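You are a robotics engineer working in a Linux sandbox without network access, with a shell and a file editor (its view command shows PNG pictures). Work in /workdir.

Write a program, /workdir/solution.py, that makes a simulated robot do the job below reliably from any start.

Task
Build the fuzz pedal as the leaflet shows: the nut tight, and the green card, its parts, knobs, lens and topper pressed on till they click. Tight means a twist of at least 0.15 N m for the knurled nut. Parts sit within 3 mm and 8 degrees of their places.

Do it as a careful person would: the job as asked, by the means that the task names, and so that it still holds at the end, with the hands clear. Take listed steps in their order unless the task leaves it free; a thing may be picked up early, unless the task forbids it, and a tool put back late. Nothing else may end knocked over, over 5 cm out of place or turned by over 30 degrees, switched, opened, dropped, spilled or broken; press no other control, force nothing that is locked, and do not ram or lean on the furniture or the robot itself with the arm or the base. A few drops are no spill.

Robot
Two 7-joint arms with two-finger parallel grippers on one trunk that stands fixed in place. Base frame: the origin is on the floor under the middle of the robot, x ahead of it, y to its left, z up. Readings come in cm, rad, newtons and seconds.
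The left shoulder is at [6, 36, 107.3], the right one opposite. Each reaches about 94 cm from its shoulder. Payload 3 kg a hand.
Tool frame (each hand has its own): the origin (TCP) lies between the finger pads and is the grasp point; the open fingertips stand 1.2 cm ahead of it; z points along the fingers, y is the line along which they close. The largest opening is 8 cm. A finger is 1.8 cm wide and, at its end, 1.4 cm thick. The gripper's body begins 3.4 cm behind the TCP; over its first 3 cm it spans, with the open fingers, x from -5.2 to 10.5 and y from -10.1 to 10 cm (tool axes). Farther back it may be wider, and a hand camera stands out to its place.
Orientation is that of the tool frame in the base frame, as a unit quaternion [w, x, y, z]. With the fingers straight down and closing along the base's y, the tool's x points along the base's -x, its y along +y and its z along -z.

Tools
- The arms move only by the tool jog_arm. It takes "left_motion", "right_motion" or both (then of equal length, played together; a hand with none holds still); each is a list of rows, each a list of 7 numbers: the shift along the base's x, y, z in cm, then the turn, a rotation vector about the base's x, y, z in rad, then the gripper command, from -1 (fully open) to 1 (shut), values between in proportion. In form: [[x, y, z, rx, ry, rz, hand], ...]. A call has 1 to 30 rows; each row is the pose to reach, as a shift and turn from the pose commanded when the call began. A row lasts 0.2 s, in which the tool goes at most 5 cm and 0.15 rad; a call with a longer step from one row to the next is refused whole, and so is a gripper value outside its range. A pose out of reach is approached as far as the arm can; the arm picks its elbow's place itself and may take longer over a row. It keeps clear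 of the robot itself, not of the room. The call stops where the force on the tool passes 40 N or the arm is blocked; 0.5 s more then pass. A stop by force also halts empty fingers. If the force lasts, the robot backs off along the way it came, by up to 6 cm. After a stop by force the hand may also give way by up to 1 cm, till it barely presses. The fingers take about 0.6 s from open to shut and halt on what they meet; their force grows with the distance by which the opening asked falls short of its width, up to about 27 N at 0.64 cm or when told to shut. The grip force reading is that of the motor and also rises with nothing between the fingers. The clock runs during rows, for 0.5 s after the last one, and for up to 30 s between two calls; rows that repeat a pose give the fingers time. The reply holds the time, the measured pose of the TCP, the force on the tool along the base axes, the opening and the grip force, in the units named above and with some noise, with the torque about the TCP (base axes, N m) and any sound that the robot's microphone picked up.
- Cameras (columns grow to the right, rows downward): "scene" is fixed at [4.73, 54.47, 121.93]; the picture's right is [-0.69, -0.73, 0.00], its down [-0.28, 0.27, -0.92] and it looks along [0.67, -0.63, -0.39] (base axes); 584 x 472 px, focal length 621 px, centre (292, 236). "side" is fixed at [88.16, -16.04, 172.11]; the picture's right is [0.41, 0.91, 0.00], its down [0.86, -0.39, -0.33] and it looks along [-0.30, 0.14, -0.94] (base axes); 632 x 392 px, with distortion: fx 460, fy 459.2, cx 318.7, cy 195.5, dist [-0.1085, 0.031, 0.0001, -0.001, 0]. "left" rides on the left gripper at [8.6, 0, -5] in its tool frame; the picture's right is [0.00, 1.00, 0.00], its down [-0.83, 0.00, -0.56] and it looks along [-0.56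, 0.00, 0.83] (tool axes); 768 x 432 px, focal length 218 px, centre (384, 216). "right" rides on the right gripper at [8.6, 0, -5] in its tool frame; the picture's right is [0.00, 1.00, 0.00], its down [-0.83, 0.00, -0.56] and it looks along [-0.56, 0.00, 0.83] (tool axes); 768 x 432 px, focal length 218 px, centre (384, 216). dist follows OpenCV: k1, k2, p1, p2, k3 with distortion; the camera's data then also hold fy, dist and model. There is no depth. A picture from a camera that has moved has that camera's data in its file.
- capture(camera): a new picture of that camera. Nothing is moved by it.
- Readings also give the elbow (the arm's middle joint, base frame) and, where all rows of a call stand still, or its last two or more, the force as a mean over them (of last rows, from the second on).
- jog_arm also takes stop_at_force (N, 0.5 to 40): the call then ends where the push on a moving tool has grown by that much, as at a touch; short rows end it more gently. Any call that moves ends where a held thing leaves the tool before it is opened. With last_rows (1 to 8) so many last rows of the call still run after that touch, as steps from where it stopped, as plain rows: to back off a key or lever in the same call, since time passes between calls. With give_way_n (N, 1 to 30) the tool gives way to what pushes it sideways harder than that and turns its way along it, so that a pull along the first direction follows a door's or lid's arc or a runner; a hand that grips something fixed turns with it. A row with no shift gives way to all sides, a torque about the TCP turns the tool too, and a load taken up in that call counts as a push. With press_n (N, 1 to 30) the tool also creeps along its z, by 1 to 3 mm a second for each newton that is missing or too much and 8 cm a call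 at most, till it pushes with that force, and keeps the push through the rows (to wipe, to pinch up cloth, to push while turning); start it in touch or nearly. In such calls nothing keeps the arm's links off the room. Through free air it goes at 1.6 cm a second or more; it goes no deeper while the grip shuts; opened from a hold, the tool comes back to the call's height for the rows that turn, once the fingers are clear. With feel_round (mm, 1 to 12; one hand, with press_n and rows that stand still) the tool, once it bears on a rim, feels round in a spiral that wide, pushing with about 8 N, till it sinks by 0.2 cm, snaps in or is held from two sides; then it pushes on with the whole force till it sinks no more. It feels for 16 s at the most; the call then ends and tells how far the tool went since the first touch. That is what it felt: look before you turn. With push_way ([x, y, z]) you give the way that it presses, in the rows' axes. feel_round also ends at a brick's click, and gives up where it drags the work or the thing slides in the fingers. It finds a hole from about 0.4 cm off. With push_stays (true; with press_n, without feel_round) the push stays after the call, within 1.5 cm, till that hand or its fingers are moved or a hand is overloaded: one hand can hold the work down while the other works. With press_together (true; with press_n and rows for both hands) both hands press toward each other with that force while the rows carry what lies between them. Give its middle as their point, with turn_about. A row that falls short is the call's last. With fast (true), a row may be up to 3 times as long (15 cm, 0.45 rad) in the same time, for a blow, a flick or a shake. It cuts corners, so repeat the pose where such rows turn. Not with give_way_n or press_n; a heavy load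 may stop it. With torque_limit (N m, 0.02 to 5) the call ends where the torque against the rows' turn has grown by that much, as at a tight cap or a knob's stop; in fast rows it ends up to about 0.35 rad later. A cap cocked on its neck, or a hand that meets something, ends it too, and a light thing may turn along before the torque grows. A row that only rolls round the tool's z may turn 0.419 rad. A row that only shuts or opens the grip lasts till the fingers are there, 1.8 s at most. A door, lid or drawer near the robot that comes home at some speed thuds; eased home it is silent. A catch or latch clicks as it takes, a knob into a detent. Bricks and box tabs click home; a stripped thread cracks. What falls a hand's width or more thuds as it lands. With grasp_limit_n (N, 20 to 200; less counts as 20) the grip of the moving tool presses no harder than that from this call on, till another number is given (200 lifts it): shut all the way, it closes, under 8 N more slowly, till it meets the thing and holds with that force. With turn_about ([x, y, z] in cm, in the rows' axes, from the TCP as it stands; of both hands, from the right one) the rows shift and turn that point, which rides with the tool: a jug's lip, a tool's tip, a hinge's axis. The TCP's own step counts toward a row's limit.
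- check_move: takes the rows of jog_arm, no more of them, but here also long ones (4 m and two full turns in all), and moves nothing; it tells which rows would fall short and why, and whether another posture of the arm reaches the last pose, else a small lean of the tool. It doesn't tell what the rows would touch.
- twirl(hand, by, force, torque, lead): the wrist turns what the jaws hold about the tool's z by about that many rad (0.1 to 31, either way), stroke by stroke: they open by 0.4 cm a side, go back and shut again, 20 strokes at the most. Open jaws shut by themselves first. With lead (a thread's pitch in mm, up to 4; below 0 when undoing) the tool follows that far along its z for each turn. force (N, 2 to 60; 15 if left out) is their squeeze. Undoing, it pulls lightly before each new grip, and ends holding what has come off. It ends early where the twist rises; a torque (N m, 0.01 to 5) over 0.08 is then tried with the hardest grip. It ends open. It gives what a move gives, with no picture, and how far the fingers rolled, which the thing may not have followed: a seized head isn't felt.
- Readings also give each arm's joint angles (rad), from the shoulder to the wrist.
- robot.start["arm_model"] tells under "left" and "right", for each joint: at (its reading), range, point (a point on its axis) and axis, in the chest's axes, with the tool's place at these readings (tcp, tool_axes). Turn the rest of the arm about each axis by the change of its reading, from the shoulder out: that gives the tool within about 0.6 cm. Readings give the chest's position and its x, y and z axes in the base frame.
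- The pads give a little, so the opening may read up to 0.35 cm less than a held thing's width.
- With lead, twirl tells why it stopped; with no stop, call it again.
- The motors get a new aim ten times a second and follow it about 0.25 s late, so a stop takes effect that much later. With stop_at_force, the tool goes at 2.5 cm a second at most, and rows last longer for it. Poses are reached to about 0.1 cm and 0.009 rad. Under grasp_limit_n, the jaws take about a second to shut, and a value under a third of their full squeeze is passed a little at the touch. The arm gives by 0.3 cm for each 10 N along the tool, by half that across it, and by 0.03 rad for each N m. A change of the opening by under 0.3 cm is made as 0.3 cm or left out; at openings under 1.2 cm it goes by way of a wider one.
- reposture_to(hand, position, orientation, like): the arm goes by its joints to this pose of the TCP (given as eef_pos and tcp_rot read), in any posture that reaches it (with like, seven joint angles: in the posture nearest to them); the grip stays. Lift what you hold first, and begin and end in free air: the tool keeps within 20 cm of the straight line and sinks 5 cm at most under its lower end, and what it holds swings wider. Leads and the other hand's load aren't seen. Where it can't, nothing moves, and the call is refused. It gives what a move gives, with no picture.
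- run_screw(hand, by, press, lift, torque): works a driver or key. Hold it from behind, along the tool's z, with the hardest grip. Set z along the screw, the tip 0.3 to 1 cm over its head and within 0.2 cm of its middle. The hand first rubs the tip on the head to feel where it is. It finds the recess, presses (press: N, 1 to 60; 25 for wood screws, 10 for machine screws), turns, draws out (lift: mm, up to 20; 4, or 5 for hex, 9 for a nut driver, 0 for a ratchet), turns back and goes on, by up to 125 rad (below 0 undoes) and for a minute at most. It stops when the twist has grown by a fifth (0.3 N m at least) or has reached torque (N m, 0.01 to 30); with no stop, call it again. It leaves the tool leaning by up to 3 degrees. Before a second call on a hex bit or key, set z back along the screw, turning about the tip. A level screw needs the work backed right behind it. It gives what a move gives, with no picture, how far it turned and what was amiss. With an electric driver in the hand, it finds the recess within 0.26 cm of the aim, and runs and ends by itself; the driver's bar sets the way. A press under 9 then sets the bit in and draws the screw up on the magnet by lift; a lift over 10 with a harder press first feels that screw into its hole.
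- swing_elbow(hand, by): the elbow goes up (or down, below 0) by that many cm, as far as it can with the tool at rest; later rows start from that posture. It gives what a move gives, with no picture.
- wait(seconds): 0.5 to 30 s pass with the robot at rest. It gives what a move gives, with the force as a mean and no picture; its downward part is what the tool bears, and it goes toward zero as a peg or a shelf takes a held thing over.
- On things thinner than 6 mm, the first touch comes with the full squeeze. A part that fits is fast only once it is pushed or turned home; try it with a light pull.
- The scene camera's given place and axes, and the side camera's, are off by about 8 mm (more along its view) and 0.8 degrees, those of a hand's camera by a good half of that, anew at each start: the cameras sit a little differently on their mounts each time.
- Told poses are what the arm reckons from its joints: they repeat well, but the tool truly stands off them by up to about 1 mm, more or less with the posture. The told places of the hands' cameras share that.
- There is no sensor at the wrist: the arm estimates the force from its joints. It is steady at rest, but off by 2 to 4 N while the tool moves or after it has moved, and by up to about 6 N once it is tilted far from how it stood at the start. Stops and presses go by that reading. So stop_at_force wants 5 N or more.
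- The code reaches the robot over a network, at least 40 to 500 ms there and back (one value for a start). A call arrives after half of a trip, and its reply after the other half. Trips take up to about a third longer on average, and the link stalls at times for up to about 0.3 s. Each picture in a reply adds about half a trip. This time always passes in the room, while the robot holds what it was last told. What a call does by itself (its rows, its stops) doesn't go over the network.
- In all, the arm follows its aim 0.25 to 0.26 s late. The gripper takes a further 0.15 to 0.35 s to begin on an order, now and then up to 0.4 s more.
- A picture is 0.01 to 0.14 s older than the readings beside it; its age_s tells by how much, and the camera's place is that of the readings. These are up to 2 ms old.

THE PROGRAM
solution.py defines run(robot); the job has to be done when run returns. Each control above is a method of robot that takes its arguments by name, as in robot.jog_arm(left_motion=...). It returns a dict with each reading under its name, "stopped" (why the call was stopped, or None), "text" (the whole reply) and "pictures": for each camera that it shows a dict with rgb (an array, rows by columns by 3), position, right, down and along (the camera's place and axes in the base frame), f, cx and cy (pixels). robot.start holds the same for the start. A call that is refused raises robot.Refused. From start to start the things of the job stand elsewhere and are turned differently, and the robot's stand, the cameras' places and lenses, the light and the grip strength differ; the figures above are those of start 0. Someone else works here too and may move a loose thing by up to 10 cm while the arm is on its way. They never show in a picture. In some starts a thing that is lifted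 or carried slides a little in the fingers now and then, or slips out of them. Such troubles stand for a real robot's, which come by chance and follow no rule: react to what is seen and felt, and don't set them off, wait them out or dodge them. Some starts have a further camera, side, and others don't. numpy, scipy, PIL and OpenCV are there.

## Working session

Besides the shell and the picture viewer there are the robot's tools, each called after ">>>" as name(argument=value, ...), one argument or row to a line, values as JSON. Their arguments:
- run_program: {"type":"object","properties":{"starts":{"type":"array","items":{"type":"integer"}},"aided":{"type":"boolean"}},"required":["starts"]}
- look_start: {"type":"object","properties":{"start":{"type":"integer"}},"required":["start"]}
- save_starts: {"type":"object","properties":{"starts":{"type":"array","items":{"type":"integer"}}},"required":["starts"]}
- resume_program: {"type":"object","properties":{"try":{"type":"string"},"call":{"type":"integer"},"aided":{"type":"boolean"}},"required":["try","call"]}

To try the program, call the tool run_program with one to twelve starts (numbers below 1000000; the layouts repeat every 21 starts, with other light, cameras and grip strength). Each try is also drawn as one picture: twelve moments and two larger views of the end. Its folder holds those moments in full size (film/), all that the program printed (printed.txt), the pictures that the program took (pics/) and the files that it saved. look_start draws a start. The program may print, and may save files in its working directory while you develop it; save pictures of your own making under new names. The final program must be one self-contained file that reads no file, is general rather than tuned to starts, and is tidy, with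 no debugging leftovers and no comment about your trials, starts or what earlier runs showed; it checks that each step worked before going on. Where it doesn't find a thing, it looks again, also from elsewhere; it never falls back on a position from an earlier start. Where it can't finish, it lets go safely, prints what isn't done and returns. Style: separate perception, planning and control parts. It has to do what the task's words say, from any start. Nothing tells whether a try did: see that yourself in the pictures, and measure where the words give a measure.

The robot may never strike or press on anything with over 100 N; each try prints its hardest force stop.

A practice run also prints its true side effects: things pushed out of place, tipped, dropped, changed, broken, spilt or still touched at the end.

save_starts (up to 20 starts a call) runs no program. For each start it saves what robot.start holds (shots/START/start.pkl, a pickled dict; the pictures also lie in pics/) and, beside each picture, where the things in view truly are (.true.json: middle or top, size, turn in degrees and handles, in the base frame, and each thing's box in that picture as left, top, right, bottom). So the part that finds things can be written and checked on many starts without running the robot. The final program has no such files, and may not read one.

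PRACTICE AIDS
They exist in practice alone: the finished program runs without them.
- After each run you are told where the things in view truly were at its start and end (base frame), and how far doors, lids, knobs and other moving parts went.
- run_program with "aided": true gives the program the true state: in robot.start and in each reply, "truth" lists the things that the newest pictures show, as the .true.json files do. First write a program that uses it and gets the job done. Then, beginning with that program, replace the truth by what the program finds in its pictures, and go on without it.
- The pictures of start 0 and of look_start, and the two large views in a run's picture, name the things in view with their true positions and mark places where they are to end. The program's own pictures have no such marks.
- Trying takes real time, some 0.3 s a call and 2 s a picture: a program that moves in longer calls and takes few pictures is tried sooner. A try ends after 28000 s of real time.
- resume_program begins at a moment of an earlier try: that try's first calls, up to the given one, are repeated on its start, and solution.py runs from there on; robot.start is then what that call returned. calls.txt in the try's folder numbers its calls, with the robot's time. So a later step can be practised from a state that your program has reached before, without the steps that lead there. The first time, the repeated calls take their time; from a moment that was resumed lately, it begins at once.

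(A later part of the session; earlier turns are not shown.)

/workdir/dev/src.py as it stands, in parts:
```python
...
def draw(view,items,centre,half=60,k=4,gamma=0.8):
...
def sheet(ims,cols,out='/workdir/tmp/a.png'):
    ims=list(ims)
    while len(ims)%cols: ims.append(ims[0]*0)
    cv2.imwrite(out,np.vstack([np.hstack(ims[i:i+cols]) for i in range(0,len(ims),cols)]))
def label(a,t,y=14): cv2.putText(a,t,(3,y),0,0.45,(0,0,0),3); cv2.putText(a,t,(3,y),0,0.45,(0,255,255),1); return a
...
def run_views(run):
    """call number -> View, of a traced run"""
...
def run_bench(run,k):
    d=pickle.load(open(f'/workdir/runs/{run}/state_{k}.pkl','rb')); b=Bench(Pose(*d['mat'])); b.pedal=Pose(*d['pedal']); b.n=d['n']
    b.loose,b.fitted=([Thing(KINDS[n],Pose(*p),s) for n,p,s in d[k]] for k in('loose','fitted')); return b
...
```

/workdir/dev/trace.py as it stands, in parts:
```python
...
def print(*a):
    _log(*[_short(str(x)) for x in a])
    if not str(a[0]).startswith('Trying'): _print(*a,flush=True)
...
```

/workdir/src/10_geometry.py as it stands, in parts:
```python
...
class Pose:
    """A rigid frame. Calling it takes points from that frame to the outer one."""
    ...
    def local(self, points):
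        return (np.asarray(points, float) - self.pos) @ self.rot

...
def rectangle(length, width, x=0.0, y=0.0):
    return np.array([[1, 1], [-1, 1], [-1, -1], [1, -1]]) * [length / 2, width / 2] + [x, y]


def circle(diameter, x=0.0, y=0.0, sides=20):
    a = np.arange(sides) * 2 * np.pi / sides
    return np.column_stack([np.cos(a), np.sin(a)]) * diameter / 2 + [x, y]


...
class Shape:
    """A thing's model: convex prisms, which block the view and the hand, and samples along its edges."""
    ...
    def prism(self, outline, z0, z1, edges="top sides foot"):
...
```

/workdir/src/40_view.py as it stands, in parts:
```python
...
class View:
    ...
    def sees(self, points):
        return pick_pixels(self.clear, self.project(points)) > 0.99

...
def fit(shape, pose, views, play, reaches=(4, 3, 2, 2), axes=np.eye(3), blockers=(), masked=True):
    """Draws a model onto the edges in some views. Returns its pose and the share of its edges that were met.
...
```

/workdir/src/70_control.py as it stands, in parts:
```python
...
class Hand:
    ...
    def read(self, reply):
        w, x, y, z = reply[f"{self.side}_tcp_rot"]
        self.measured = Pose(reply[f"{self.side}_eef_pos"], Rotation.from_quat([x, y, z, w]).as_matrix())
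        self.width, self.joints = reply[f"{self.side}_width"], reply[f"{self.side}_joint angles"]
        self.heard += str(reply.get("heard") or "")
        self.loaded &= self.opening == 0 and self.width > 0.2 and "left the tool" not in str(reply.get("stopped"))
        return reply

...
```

```bash
cd /workdir && cat src/45_match.py; cat dev/t_plan.py; cat dev/t_cases.py
```

```text
CLEAR, SURE, LIKELY, FAINT = 0.5, 0.3, 0.18, 0.05  # how well a model matches the pictures


class Thing:
    """A part as it was last seen."""

    def __init__(self, kind, pose, score=0.0):
        self.kind, self.pose, self.score = kind, pose, score
        self.views, self.failures, self.sank, self.clicked = [], [], False, False
        self.least = LIKELY  # the score that it needs to count as seen

    def agrees_with(self, other):
        return (np.linalg.norm(self.pose.pos - other.pose.pos) < 0.3
                and degrees_apart(self.kind.twin(self.pose.rot, other.pose.rot), other.pose.rot) < 12)


def resting_turns(kind):
    """The ways a small part may lie on a level top."""
    def around(rot, span):
        return [spin(yaw) @ rot for yaw in range(0, span, 15)]

    if not kind.round:
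        two_faced = kind.blank or kind.either_way_up
        turns = [rot for roll in range(0, 180 if two_faced else 360, 90) for rot in around(spin(roll, X), 360 if kind.keyed else 180)]
        return turns + [rot for end in (90, -90)[:1 + kind.keyed] for rot in around(spin(end, Y), 180 if two_faced else 360)]
    turns = around(np.eye(3), 360) if kind.keyed else [np.eye(3)]
    if not kind.either_way_up:
        turns.append(spin(180, X))
    if kind.size[2] > 0.4 * kind.size[0]:
        turns += [rot for roll in ((0, 90, 180, 270) if kind.keyed else (0,))
                  for rot in around(spin(90, Y) @ spin(roll), 180 if kind.either_way_up else 360)]
    return turns


def levelled(kind, rot):
    """The turn into which a part falls from this one when it is let go on a level top; a large one is laid upright."""
    now = rot[:, 2 if kind.round or kind.large else np.abs(rot[2]).argmax()]
    if kind.large:
        then = Z
    elif kind.round and abs(now[2]) < np.cos(np.arctan2(kind.size[0], kind.size[2])):
        then = unit(now * [1, 1, 0])
    else:
        then = Z * np.sign(now[2])
    return turn(unit(np.cross(now, then) + 1e-12) * np.radians(angle_between(now, then))) @ rot


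def settle(kind, rot, places, ground):
    """The height of a turned part's middle at each place, and whether a step would prop it up there."""
    skin = kind.skin @ rot.T
    skin = skin[skin[:, 2] < skin[:, 2].min() + 1.3]
    skin = skin[np.argsort(skin[:, 2])][::1 + len(skin) // 150]
    inset = skin[:, :2] * (1 - 0.17 / np.maximum(np.linalg.norm(skin[:, :2], axis=1, keepdims=True), 0.17))
    under = ground.at(places[:, None, :2] + inset)
    heights = (under - skin[:, 2]).max(1)
    above = heights[:, None] + skin[:, 2]
    touching = above - under < 0.25
    step = np.where(touching, under, 0).max(1) - np.where(touching, under, np.inf).min(1)
    beside = (ground.at(places[:, None, :2] + 1.15 * skin[:, :2]) > above).any(1)
    return heights, (step > 0.25) | (beside & (above[:, 0] - under[:, 0] < 0.1))


def likeness(kind, turns, middles, views, blockers=(), soft=False):
    """Scores poses of a part by the edges and colours in some views; middles holds a row of positions for each turn."""
    turns = np.array(turns)
    anchors = middles[:, middles.shape[1] // 2][:, None]
    sums = {}

    def turned(vectors):
        return vectors @ turns.transpose(0, 2, 1)

    def in_sight(view, points):
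        flat = points.reshape(-1, 3)
        hidden = ~view.sees(flat)
        if not kind.plain:
            own = [Pose(anchor[0], rot) for anchor, rot in zip(anchors, turns)]
            hidden |= np.concatenate([kind.shape.hides(pose.local(view.eye.pos), pose.local(row)) for pose, row in zip(own, points)])
        for shape, pose in blockers:
            hidden |= shape.hides(pose.local(view.eye.pos), pose.local(flat), -0.12)
        return ~hidden.reshape(points.shape[:2])

    def gather(name, image, uv, weights, moves, directions=None):
        used = np.arange(len(turns))[:, None], np.argsort(-weights, axis=1)[:, :max(1, (weights > 0).sum(1).max())]
        values = pick_pixels(image, uv[used].astype(np.float32)[:, None] + moves[:, :, None])
        weights, weight = weights[used][..., None].astype(np.float32), weights.sum(1, keepdims=True)
        if directions is None:
            total = (values @ weights)[..., 0]
        else:  # edges that run only one way, as along a line, count for less
            directions = directions[used].astype(np.float32)
            values = values[..., 0] * directions[:, None, :, 0] + values[..., 1] * directions[:, None, :, 1]
            centred = directions - (directions * weights).sum(1, keepdims=True) / (weight[..., None] + 1e-6)
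            total = (values @ weights)[..., 0] - 0.6 * np.linalg.norm(values @ (centred * weights), axis=2)
        old = sums.get(name, (0, 0))
        sums[name] = old[0] + total, old[1] + weight

    def mean(name, prior, doubt):
        total, weight = sums.get(name, (0, 0))
        return (total + prior * doubt) / (weight + doubt)

    samples = kind.shape.samples
    points, tangents, first, second = (turned(samples[:, i:i + 3]) for i in (0, 3, 6, 9))
    points = points + anchors
    painted_on = (samples[:, 6:9] == samples[:, 9:12]).all(1)
    stands_out = kind.tint not in ("light", "blue", "black") and kind.plain
    for view in views:
        scale = view.scale(anchors[0, 0])
        trust = min(scale, 20) / 20
        moves = (view.project(middles) - view.project(anchors)).astype(np.float32)
        toward = unit(view.eye.pos - points)
        a, b = (first * toward).sum(2), (second * toward).sum(2)
        outline = (a > 0) != (b > 0)
        inner = ramp(np.minimum(a, b), 0.1, 0.4) * np.where(painted_on, 1, 0.5) * (samples[:, 12] == 0)
        uv, n = view.edge_normals(points, tangents)
        length = np.linalg.norm(view.project(points + 0.01 * tangents) - uv, axis=2) / (0.01 * scale)
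        weights = trust * in_sight(view, points) * np.minimum(length, 1)
        gather("edges", view.soft_edges if soft else view.edges, uv, weights * np.where(outline, 1, inner), moves, doubled(n))
        if stands_out:
            outward = n * np.sign(((uv - view.project(anchors)) * n).sum(2, keepdims=True))
            gather("beyond", view.tint(kind.tint), uv + 2.5 * outward, weights * outline, moves)
        for tint, probes in kind.probes.items():
            spots = turned(probes[:, :3]) + anchors
            facing = ramp((turned(probes[:, 3:]) * unit(view.eye.pos - spots)).sum(2), 0.15, 0.5)
            gather(tint, view.tint(tint), view.project(spots), trust * facing * in_sight(view, spots), moves)
    marks = sum(0.25 * (mean(tint, 0.4, 0.5) - 0.4) for tint in kind.probes if tint != kind.tint)
    colour = mean(kind.tint, 0.0, 0.5)
    return mean("edges", 0.0, 6.0) * (0.4 + 0.6 * colour) + 0.4 * (colour - 1) - 0.4 * mean("beyond", 0.0, 1.0) + marks


def score_pose(kind, pose, views, blockers=()):
    return float(likeness(kind, [pose.rot], pose.pos[None, None], views, blockers)[0, 0])


def leaning_turns(kind, flat, downhill):
    """The ways a part may lean on a step: with a face on the step's edge, or with an edge of its own on the table."""
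    along, turns = np.cross(Z, downhill), []
    for rot in flat:
        own = max((np.cross(Z, way) for way in (*rot.T, *-rot.T) if abs(way[2]) < 0.1), key=lambda hinge: hinge @ along)
        hinges = [along] + [own] * int(own @ along < 0.98 and not (kind.round and abs(rot[2, 2]) > 0.9))
        turns += [spin(degrees, hinge) @ rot for hinge in hinges for degrees in (18, 33, 48)]
    return turns


def match_part(kind, flat, leaning, near, radius, views, ground, blockers):
    """The pose near a point in which a part best explains the views: in one of the flat turns, or leaning."""
    places, found = np.asarray(near) * [1, 1, 0] + grid(radius, max(0.14, radius / 7)), []
    for turns, leans in ((flat, False), (leaning, True)):
        starts = []
        for batch in (turns[first:first + 60] for first in range(0, len(turns), 60)):
            heights, propped = map(np.array, zip(*(settle(kind, rot, places, ground) for rot in batch)))
            middles = places + heights[..., None] * Z
            scores = likeness(kind, batch, middles, views, blockers, soft=True) - (leans & ~propped)
            starts += [(row.max(), Pose(spots[row.argmax()], rot)) for row, spots, rot in zip(scores, middles, batch)]
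        starts.sort(key=lambda start: -start[0])
        play = (0.2, 0.2, 0.15, 10, 10, 10) if leans else (0.2, 0.2, 0.04, 0, 0, 10)
        for pose in (pose for score, pose in starts[:5] if score > starts[0][0] - 0.25):
            if kind.radius < 2:
                pose = best_nearby(kind, pose, views, blockers)
            pose, _ = fit(kind.shape, pose, views, play, (2, 2) if kind.radius < 2 else (5, 4, 3, 2, 2), blockers=blockers)
            found.append(Thing(kind, pose, score_pose(kind, pose, views, blockers) - 0.04 * leans))
    return max(found, key=lambda thing: thing.score)


def best_nearby(kind, pose, views, blockers):
    turns, places = [spin(by) @ pose.rot for by in (0, -5, 5)], pose.pos + grid(0.15, 0.07)
    scores = likeness(kind, turns, np.tile(places, (len(turns), 1, 1)), views, blockers)
    turned, place = np.unravel_index(scores.argmax(), scores.shape)
    return Pose(places[place], turns[turned])


def colour_patch(kind, near, view):
    """Pixels on the border of a large part's colour round a point, and each pixel's distance from that patch."""
    tidying, size = (cv2.MORPH_OPEN, 9) if kind.plain else (cv2.MORPH_CLOSE, 5)
    coloured = cv2.morphologyEx(view.tint(kind.tint) & view.clear & 128, tidying, np.ones((size, size), np.uint8))
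    pieces = [piece[:, 0] for piece in cv2.findContours(coloured, cv2.RETR_EXTERNAL, cv2.CHAIN_APPROX_NONE)[0]]
    spots = [view.on_level(piece, MAT_Z + 2)[:, :2] - near[:2] for piece in pieces]
    pieces = [piece for piece, spot in zip(pieces, spots) if np.ptp(spot, axis=0).max() > 4 and (np.abs(spot.mean(0)) < [8, 13]).all()]
    if not pieces:
        return None
    border = max(pieces, key=len)
    distance = cv2.distanceTransform(cv2.fillConvexPoly(view.clear.copy(), cv2.convexHull(border), 0), cv2.DIST_L2, 5)
    return view, border[::1 + len(border) // 80].astype(float), distance


def cover_patches(kind, patches, start):
    """Moves a large part till its body covers the patches and little else. A start holds x, y, z, yaw, pitch and roll."""
    rim = np.vstack([lifted(rim_points(kind.outline, 3.0)[0], z) for z in (-kind.half, kind.half)])

    def posed(values):
        return Pose(values[:3], Rotation.from_euler("ZYX", values[3:], degrees=True).as_matrix())

    def gaps(values):
        pose, parts = posed(values), [(values - start)[4:] * [0.5, 1.5]]
        for view, border, distance in patches:
            hull = cv2.convexHull(view.project(pose(kind.shape.corners[0])).astype(np.float32))[:, 0]
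            normals = unit((np.roll(hull, -1, 0) - hull)[:, ::-1] * [1, -1] + 1e-9)
            parts += [np.maximum(((border[:, None] - hull) * normals).sum(2).max(1), 0),
                      (1.0 if kind.plain else 0.3) * pick_pixels(distance, view.project(pose(rim)))]
        return np.concatenate(parts)

    def slopes(values):
        return np.column_stack([(gaps(values + step) - gaps(values - step)) / (2 * step.max()) for step in np.diag(steps)])

    steps = [0.1, 0.1, 0.1, 1, 1, 1]
    return posed(least_squares(gaps, start, slopes, loss="soft_l1", f_scale=2, x_scale=steps, max_nfev=25).x)


def match_tumbled(kind, near, views, blockers):
    """Poses at any attitude in which a large part may lie round a point."""
    patches = [patch for view in views if (patch := colour_patch(kind, near, view))]
    if len(patches) < 2:
        return []
    spots = [view.on_level(border, MAT_Z + 2.5) for view, border, _ in patches]
    spread = sum(np.cov(spot[:, :2].T) for spot in spots)
    middle, yaw = np.median([spot.mean(0) for spot in spots], axis=0), heading(np.linalg.eigh(spread)[1][:, 1])
    body, play = Shape(0.4).prism(kind.outline, -kind.half, kind.half), (0.7, 0.7, 0.7, 8, 8, 8)
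    starts = [fit(body, cover_patches(kind, patches, np.array([*middle, yaw, 0, roll])), views, play, (12, 9, 6, 4, 3, 2), blockers=blockers)
              for roll in range(0, 180, 15)]
    fits = [fit(kind.shape, start @ Pose(rot=flip), views, play, (5, 3, 2, 2), blockers=blockers)
            for start, _ in sorted(starts, key=lambda result: -result[1])[:4] for flip in (np.eye(3), spin(180, X), spin(180, Y), spin(180))]
    return [Thing(kind, pose, max(score_pose(kind, pose, views, blockers), met - 0.35) - 0.04 - 0.1 * (pose.tilt > 125))
            for pose, met in fits]


FLIP = Pose(rot=spin(180, X))


def best_face(pose, views, spots):
    """The view that best shows a part's top or underside, how squarely, and the pose in which that face is the top."""
    faces = [(unit(view.eye.pos - pose.pos) @ end.rot[:, 2] * view.sees(end(spots)).all(), end, view)
             for end in (pose, pose @ FLIP) for view in views]
    return max(faces, key=lambda face: face[0])


def read_print(pose, views):
    """A battery's pose, set right by the face that is best in view: its top alone is printed on."""
    spots = grid(0.8, 0.08) + [-0.4, 0, KINDS["battery"].half]
    facing, end, view = best_face(pose, views, spots)
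    if facing < 0.4:
        return pose
    return end if pick_pixels(view.speckle, view.project(end(spots))).mean() > 0.11 else end @ FLIP


def read_pointer(pose, views):
    """A knob's pose, set right by the end that is best in view: its top has a white line, its underside a dark bore."""
    spokes = np.stack([circle(d, sides=72) for d in np.linspace(0.7, 1.4, 6)], 1)
    facing, end, view = best_face(pose, views, lifted(circle(1.6), POINTER_Z))

    def brightness(spots):
        points = np.concatenate([spots, np.full((*spots.shape[:-1], 1), POINTER_Z)], -1)
        return pick_pixels(view.image, view.project(end(points))).min(-1)

    rays = brightness(spokes).mean(1)
    lines = rays - np.maximum(np.roll(rays, 9), np.roll(rays, -9))
    if facing < 0.4 or lines.max() < 0.1:
        return end @ FLIP if facing >= 0.4 and brightness(circle(0.2)).mean() < 0.7 * np.median(rays) else pose
    end = end @ Pose(rot=spin(5 * lines.argmax()))
    middle, along, across = end.pos, np.linspace(0.27, 0.75, 16), np.linspace(-0.4, 0.4, 41)
    for _ in range(3):
        strips = brightness(np.stack(np.meshgrid(along, across, indexing="ij"), -1))
        level = 0.7 * np.percentile(strips, 25, axis=1, keepdims=True) + 0.3 * strips.max(1, keepdims=True)
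        weights = np.maximum(strips - level, 1e-9)
        slope, offset = np.polyfit(along, weights @ across / weights.sum(1), 1)
        end = end @ Pose(offset * Y, turn(np.arctan(slope) * Z))
    return Pose(middle, end.rot)


READERS = {"battery": read_print, "knob": read_pointer}


def still_there(thing, view):
    """Whether a picture shows a part about where it was last seen."""
    pose, met = fit(thing.kind.shape, thing.pose, [view], (0.15, 0.15, 0.05, 3, 3, 5))
    return met > 0.5 or score_pose(thing.kind, pose, [view]) > min(0.05, thing.score - 0.3)
exec(open('/workdir/dev/src.py').read())
import os
def bench_of(f):
    c=f[:-8]+'/bench.pkl'
    if not os.path.exists(c):
        V,T,m=load(f); S=[v for v in V if v.tag=='survey']
        mat,met=fit(MAT,Pose(m),S,(1,1,0,0,0,2),(12,8,5,3,2)); B=Bench(mat); B.locate_pedal(S); B.take_stock(S,KINDS.values())
        N=[v for v in V if v.tag[:2]=='na' or v.tag[:2]=='ne']
        L=[(t if t.kind.radius>5 else B.match(t.kind,t.pose.pos,N+S)) for t in B.loose]
        pickle.dump((mat.pos,mat.rot,B.pedal.pos,B.pedal.rot,[(t.kind.name,t.pose.pos,t.pose.rot,t.score) for t in L]),open(c,'wb'))
    a,b,p,q,L=pickle.load(open(c,'rb')); B=Bench(Pose(a,b)); B.pedal=Pose(p,q); B.loose=[Thing(KINDS[n],Pose(x,r),s) for n,x,r,s in L]
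    return B
def show(B,m):
    g=m.grip; L=lambda a:f"({B.mat.local(a[:3])[0]:.1f},{B.mat.local(a[:3])[1]:.1f},{a[2]-76:.2f} {a[3]:.0f} {a[4]:.0f})"
    return f"{'FIT' if m.seat else 'mat'} {m.side[0]} c{m.cost:.1f} d{g.depth:.2f} p{g.price:.1f} w{g.width:.1f}+{g.opening-g.width:.1f} h({g.held.pos[0]:.2f},{g.held.pos[2]:.2f}) {L(m.pick)}>{L(m.put)}"
if __name__=='__main__':
  for f in [f for f in RUNS if any(f[-10:-8].endswith(a) for a in sys.argv[1:] if a[0]!='-')]:
    B=bench_of(f); side='left'; out=f[-10:-8]+f' mat {B.mat.pos[:2].round(0)}'; T0=time.time()
    for seat in SEATS:
        c=[t for t in B.loose if t.kind is seat.kind]
        if not c: out+=f'\n  no {seat.kind.name}'; continue
        th=c[0]; line=f'\n {seat.kind.name[:6]} {B.mat.local(th.pose.pos).round(1)} t{th.pose.tilt:.0f}'; odd=False
        for k in range(5):
            t0=time.time(); m=next(Planner(B,th,seat,side).moves(),None)
            if m is None: line+=' NONE'; odd=True; break
            line+=('\n       ' if k else ' ')+show(B,m)+f' {time.time()-t0:.1f}s'; side=m.side; th.pose=m.outcome; odd|=m.cost>3.5 or k>1
            if m.seat: break
        if odd or '-v' in sys.argv: out+=line
        B.loose.remove(th); B.fitted.append(Thing(seat.kind,seat.pose(seat.home or seat.rest)))
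    print(out,f'\n  {time.time()-T0:.0f}s',flush=True)
exec(open('/workdir/dev/src.py').read()); exec(open('/workdir/dev/cases.py').read())
if os.environ.get('X'): exec(open(os.environ['X']).read())
NAME={'spacer':'spacer','battery':'battery','chip':'chip','washer':'washer','nut':'nut','knob':'knob','lens':'lens','capacitor':None}
rng=np.random.default_rng(0); ims=[]
for name in sys.argv[1].split(','):
    R=[]; t0=time.time()
    for run,vs,S,t,B in cases(name)+old_cases(name):
        c=np.array(t['centre']); v=vs[0]
        k=KINDS[name if name!='capacitor' else 'red capacitor' if pick_pixels(v.tint('red'),v.project(c))>pick_pixels(v.tint('yellow'),v.project(c)) else 'yellow capacitor']
        row=[]
        for views in (S,vs[:1],vs[:2]):
            th=B.match(k,c+[*rng.uniform(-.3,.3,2),0],views,.8)
            ey=abs(wrap(th.pose.yaw-t['yaw']-90,360 if k.keyed else 180)) if t['tilt']<3 and not k.round else 0
            et=abs(th.pose.tilt-t['tilt']); et=min(et,abs(180-th.pose.tilt-t['tilt'])) if k.blank or k.either_way_up else et
            row.append((th.score,np.linalg.norm(th.pose.pos-c),ey,et))
        R.append(row); r=np.array(row)
        if r[0,0]<.2 or r[0,1]>.4 or r[1:,0].min()<.25 or r[1:,1].max()>.22 or r[1:,2].max()>5 or r[1:,3].max()>10:
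            print(' ',name,run,B.mat.local(c).round(1),f't{t["tilt"]}',' | '.join('s%.2f d%.2f y%.0f t%.0f'%tuple(x) for x in r))
            ims+=[label(draw(u,[(k.shape,th.pose)],c,int(u.scale(c)*k.radius*1.3)+2,100/(int(u.scale(c)*k.radius*1.3)+2)),run) for u in (vs*2)[:2]]
        for u in S+vs:
            u.tints.clear(); [u.__dict__.pop(a,0) for a in('image','edges','soft_edges','speckle','clear')]
    R=np.array(R); print(name,len(R),'score min/10/50',*np.percentile(R[:,:,0],[0,10,50],axis=0).T.round(2),'d90',np.percentile(R[:,:,1],90,axis=0).round(2),'yaw90',np.percentile(R[:,:,2],90,axis=0).round(1),f'{(time.time()-t0)/len(R)/3:.2f}s',flush=True)
if ims: sheet([cv2.resize(a,(200,200)) for a in ims[:24]],6)
```

```bash
cd /workdir; ls runs | tail -20; ls runs/036_start110 | head -30; grep -n "cannot" -B6 runs/036_start110/trace.txt | head -40
```

```text
033_start105
033_start106
033_start107
033_start108
035_start100
035_start85
035_start86
035_start87
035_start92
035_start95
035_start96
035_start99
036_start101
036_start109
036_start110
036_start111
036_start112
036_start113
036_start114
036_start115
calls.txt
film
film.png
pics
printed.txt
solution.py
state_0.pkl
state_1.pkl
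trace.txt
views.pkl
8-[62]     jog 7 (5.66,-2.01,2.01) F [0.0, 1.0, 1.0] w0.92  touch   
9-[62]   let go (5.66,-2.01,0.61)
10-[76]  see spacer (5.57,-1.99,1.23) yaw5 t1 s0.58 v3  TRUE d[-0.1, -0.1, -0.0] y96 t0
11-[76] ===== 1 spacer cpu43 l [0.2, 1.0, 0.3, 1.2, -0.0, 0.9, -1.2]
12-[86]  NOT spacer (12.52,17.40,-0.02) yaw5 t0 s0.08 v3  TRUE d[3.5, 5.3, -0.1] y-147 t0
13-[89]  see spacer (16.08,22.73,-0.05) yaw4 t0 s0.64 v1  TRUE d[-0.0, -0.1, -0.0] y-147 t0
14:[89] Trying again: the spacer cannot be taken where it lies.
15-[90]   straighten left [-0.0, 0.9, 0.3, 1.3, -0.4, 0.9, -2.2]
16-[94]   -> [0.3, -0.2, 0.1, 2.4, 0.0, 1.0, 0.4]
17-[98]  see spacer (16.07,22.78,-0.05) yaw4 t0 s0.70 v1  TRUE d[-0.0, -0.1, -0.0] y-147 t0
18:[98] Trying again: the spacer cannot be taken where it lies.
19-[99]   straighten left [0.0, 0.9, 0.2, 1.3, -0.3, 0.9, -2.3]
20-[103]   -> [0.3, -0.2, 0.1, 2.4, 0.0, 1.0, 0.4]
21-[107]  see spacer (16.10,22.74,-0.05) yaw5 t0 s0.66 v1  TRUE d[-0.1, -0.1, -0.0] y-147 t0
22:[107] Trying again: the spacer cannot be taken where it lies.
23-[108]   straighten left [0.0, 0.9, 0.2, 1.4, -0.3, 0.9, -2.3]
24-[112]   -> [0.3, -0.2, 0.1, 2.4, 0.0, 1.0, 0.4]
25-[116]  see spacer (16.09,22.80,-0.05) yaw6 t0 s0.62 v1  TRUE d[-0.0, -0.1, -0.0] y-147 t0
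26:[116] Trying again: the spacer cannot be taken where it lies.
27-[117]   straighten left [0.0, 0.9, 0.2, 1.3, -0.3, 0.9, -2.3]
28-[121]   -> [0.3, -0.2, 0.1, 2.4, 0.0, 1.0, 0.4]
29-[125]  see spacer (16.09,22.75,-0.05) yaw6 t0 s0.65 v1  TRUE d[-0.0, -0.1, -0.1] y-147 t0
30:[125] Trying again: the spacer cannot be taken where it lies.
31-[126]   straighten left [0.0, 0.9, 0.2, 1.3, -0.3, 0.9, -2.3]
32-[130]   -> [0.3, -0.2, 0.1, 2.4, 0.0, 1.0, 0.4]
33-[134]  see spacer (16.07,22.77,-0.05) yaw7 t0 s0.69 v1  TRUE d[-0.0, -0.1, -0.1] y-147 t0
34:[134] Trying again: the spacer cannot be taken where it lies.
35-[135]   straighten left [0.0, 0.9, 0.2, 1.3, -0.3, 0.9, -2.3]
36-[139]   -> [0.3, -0.2, 0.1, 2.4, 0.0, 1.0, 0.4]
37-[143]  see spacer (16.08,22.75,-0.05) yaw7 t0 s0.71 v1  TRUE d[-0.0, -0.1, -0.1] y-147 t0
38:[143] Trying again: the spacer cannot be taken where it lies.
39-[144]   straighten left [0.0, 0.9, 0.2, 1.4, -0.3, 0.9, -2.3]
40-[148]   -> [0.3, -0.2, 0.1, 2.4, 0.0, 1.0, 0.4]
41-[152]  see spacer (16.10,22.75,-0.05) yaw7 t0 s0.70 v1  TRUE d[-0.1, -0.1, -0.1] y-147 t0
42:[152] Trying again: the spacer cannot be taken where it lies.
43-[153]   straighten left [0.0, 0.9, 0.2, 1.3, -0.3, 0.9, -2.3]
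44-[157]   -> [0.3, -0.2, 0.1, 2.4, 0.0, 1.0, 0.4]
45-[161]  see spacer (16.08,22.76,-0.05) yaw7 t0 s0.64 v1  TRUE d[-0.0, -0.1, -0.1] y-147 t0
46:[161] Trying again: the spacer cannot be taken where it lies.
47-[162]   straighten left [0.0, 0.9, 0.2, 1.3, -0.3, 0.9, -2.3]
```

View /workdir/tmp/a.png

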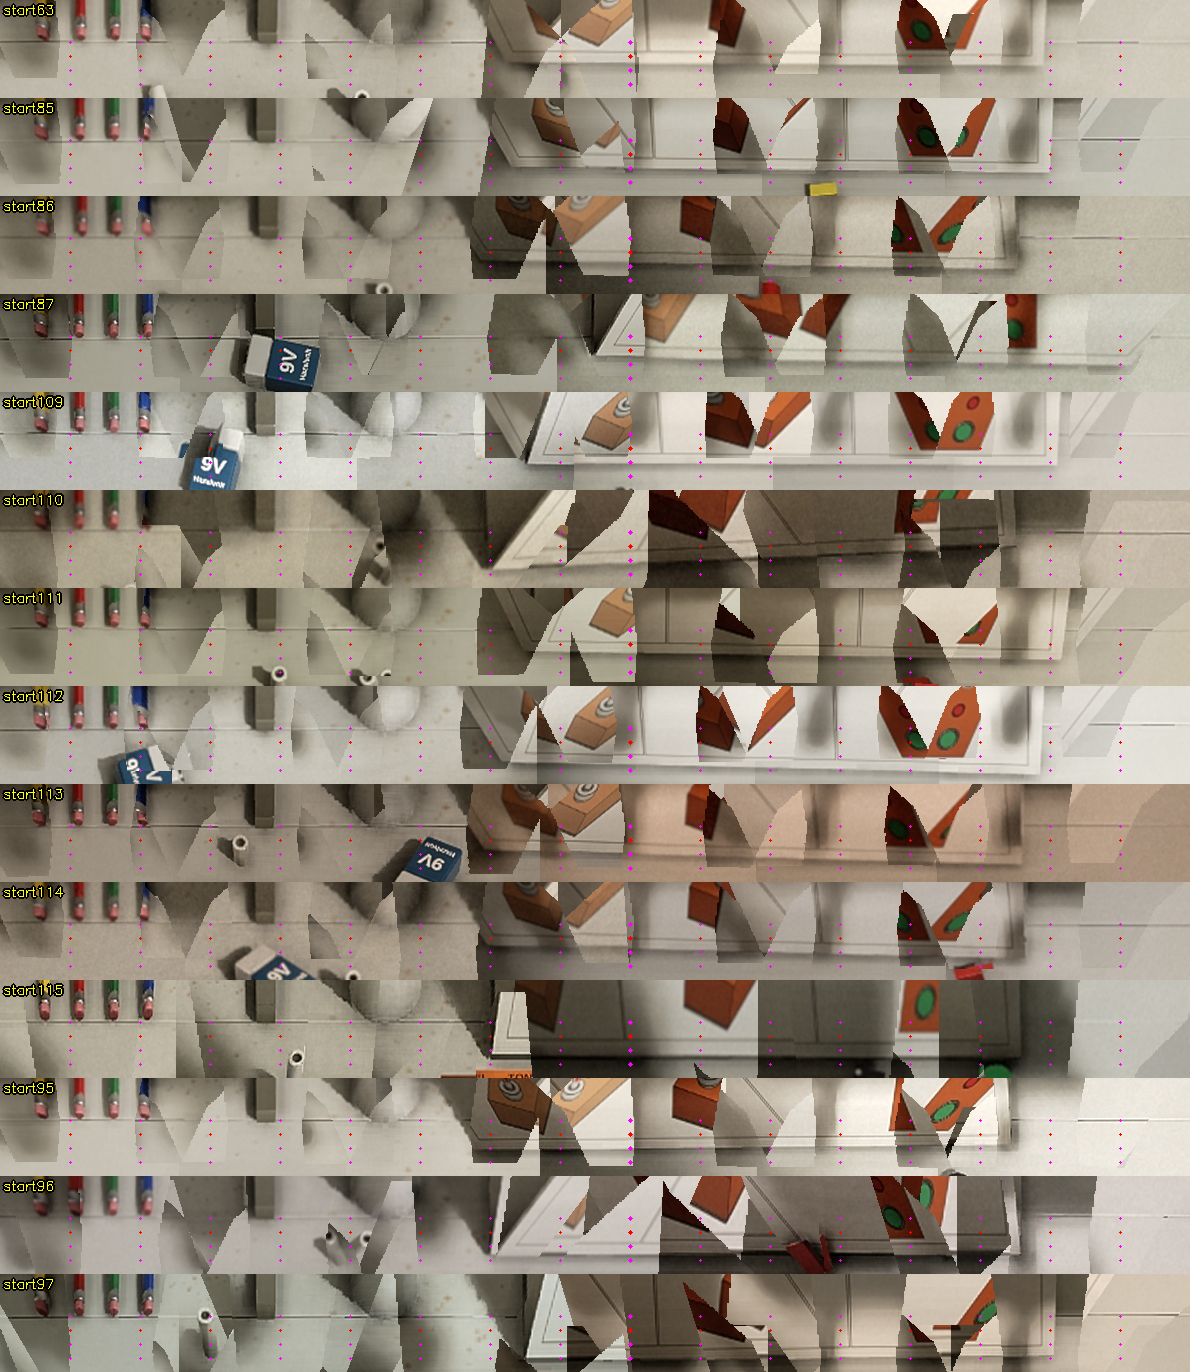

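```bash
cd /workdir && cat > tmp/v1.py <<'E'
exec(open('/workdir/dev/src.py').read())
V=run_views('036_start110'); print(V.list[:40]); B=run_bench('036_start110',1)
roll=Shape(0.4).prism(circle(5.5,18.3,17.5),-1,6.5)
bar=Shape(0.4).prism(rectangle(6.5,1.6,19.25,26.1),-1,0)
pen=Shape(0.4).prism(rectangle(10,8.6,21,38.3),-1,-0.3)
ims=[]
for n in V.list[:40]:
    v=V[n]; c=B.mat([19,23,0])
    if v.sees(c[None])[0] and np.linalg.norm(v.eye.pos-c)<32: ims.append(label(draw(v,[(s,B.mat) for s in (roll,bar,pen)],c,130,2),str(n)))
sheet(ims[:6],3)
E
python3 tmp/v1.py
```

```text
[3, 4, 8, 11, 14, 18, 21, 24, 28, 31, 34, 38, 41, 44, 49, 55, 60, 69, 73, 76, 79, 83, 86, 89, 98, 107, 116, 125, 134, 143, 152, 161, 170, 179, 188, 197, 206, 215, 224, 233]
```

View /workdir/tmp/a.png

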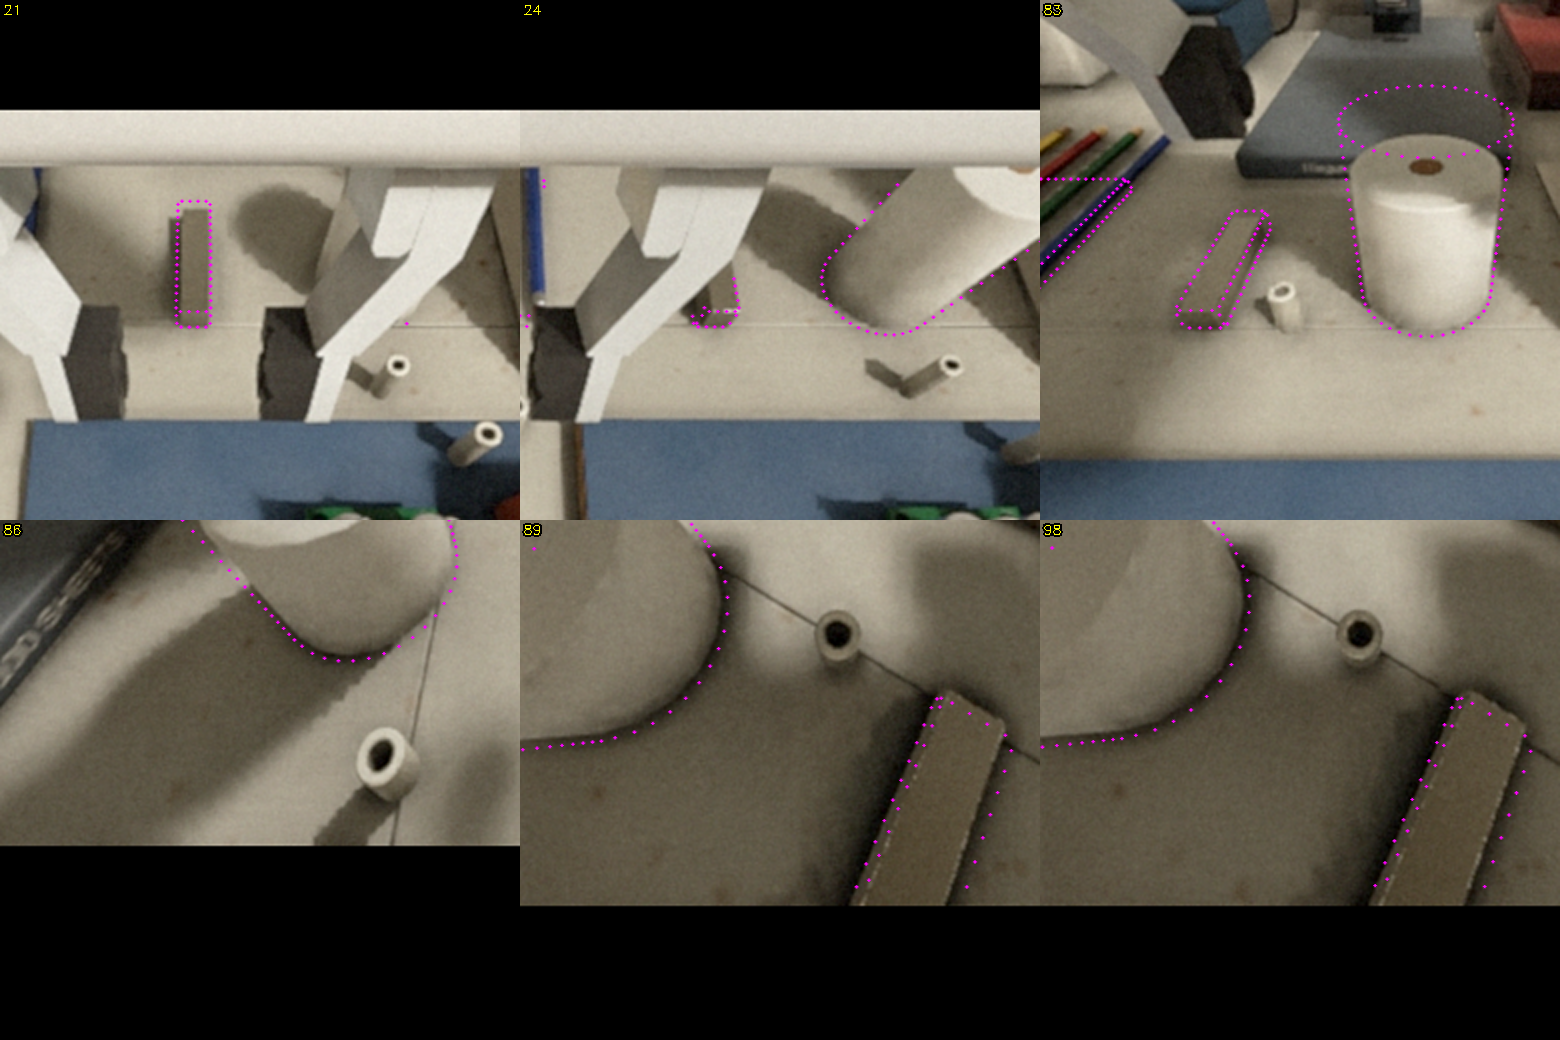

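```bash
cd /workdir && cat > tmp/v1.py <<'E'
exec(open('/workdir/dev/src.py').read())
ims=[]
for run in ['036_start110','036_start113','036_start115','036_start109','035_start87','030_start63','036_start111']:
    V=run_views(run); B=run_bench(run,0); vs=[V[n] for n in V.list[:14]]
    best=max(((fit(Shape(0.4).prism(circle(d,sides=40),-1,h),B.mat@Pose([18.3,17.5,0]),vs,(.5,.5,.01,0,0,0),(5,4,3,2)),d,h) for d in (5.2,5.4,5.6) for h in (4.6,4.8,5,5.2,5.4,5.6)),key=lambda r:r[0][1])
    p,m=fit(Shape(0.3).prism(rectangle(6.2,1.5),-1,0,"top"),B.mat@Pose([19.1,26.1,0]),vs,(.5,.5,.3,0,0,3),(5,4,3,2))
    print(run,B.mat.pos.round(1),round(B.mat.yaw,1),B.mat.local(best[0][0].pos).round(2),round(best[0][1],2),best[1:],'bar',B.mat.local(p.pos).round(2),round(m,2))
    if len(ims)<2: ims.append(np.hstack([V[n].raw[::-1,::-1,::-1] for n in V.list[:2]]))
cv2.imwrite('/workdir/tmp/a.png',np.vstack(ims[:1]))
E
python3 tmp/v1.py
```

```text
036_start110 [69.2  3.  76. ] 0.0 [18.31 17.53  0.  ] 0.52 (5.2, 4.8) bar [18.87 26.08  0.07] 0.53
036_start113 [ 59.2 -12.   76. ] -0.1 [18.32 17.58  0.01] 0.56 (5.2, 4.6) bar [18.93 26.2   0.06] 0.5
036_start115 [74.2 -7.1 76. ] -0.1 [18.37 17.51  0.  ] 0.56 (5.2, 4.8) bar [18.89 26.1   0.17] 0.52
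036_start109 [ 54.2 -12.   76. ] 0.1 [18.35 17.45  0.01] 0.52 (5.2, 4.6) bar [18.99 26.08  0.11] 0.48
035_start87 [59.2 -7.  76. ] -0.3 [18.24 17.61  0.  ] 0.55 (5.2, 4.6) bar [18.8  26.21  0.02] 0.49
030_start63 [64.3 -6.9 76. ] 0.0 [18.22 17.41 -0.01] 0.48 (5.2, 4.8) bar [18.87 25.99  0.12] 0.47
036_start111 [54.2  2.9 76. ] 0.0 [18.34 17.43  0.01] 0.52 (5.2, 4.6) bar [18.94 26.    0.05] 0.43
```

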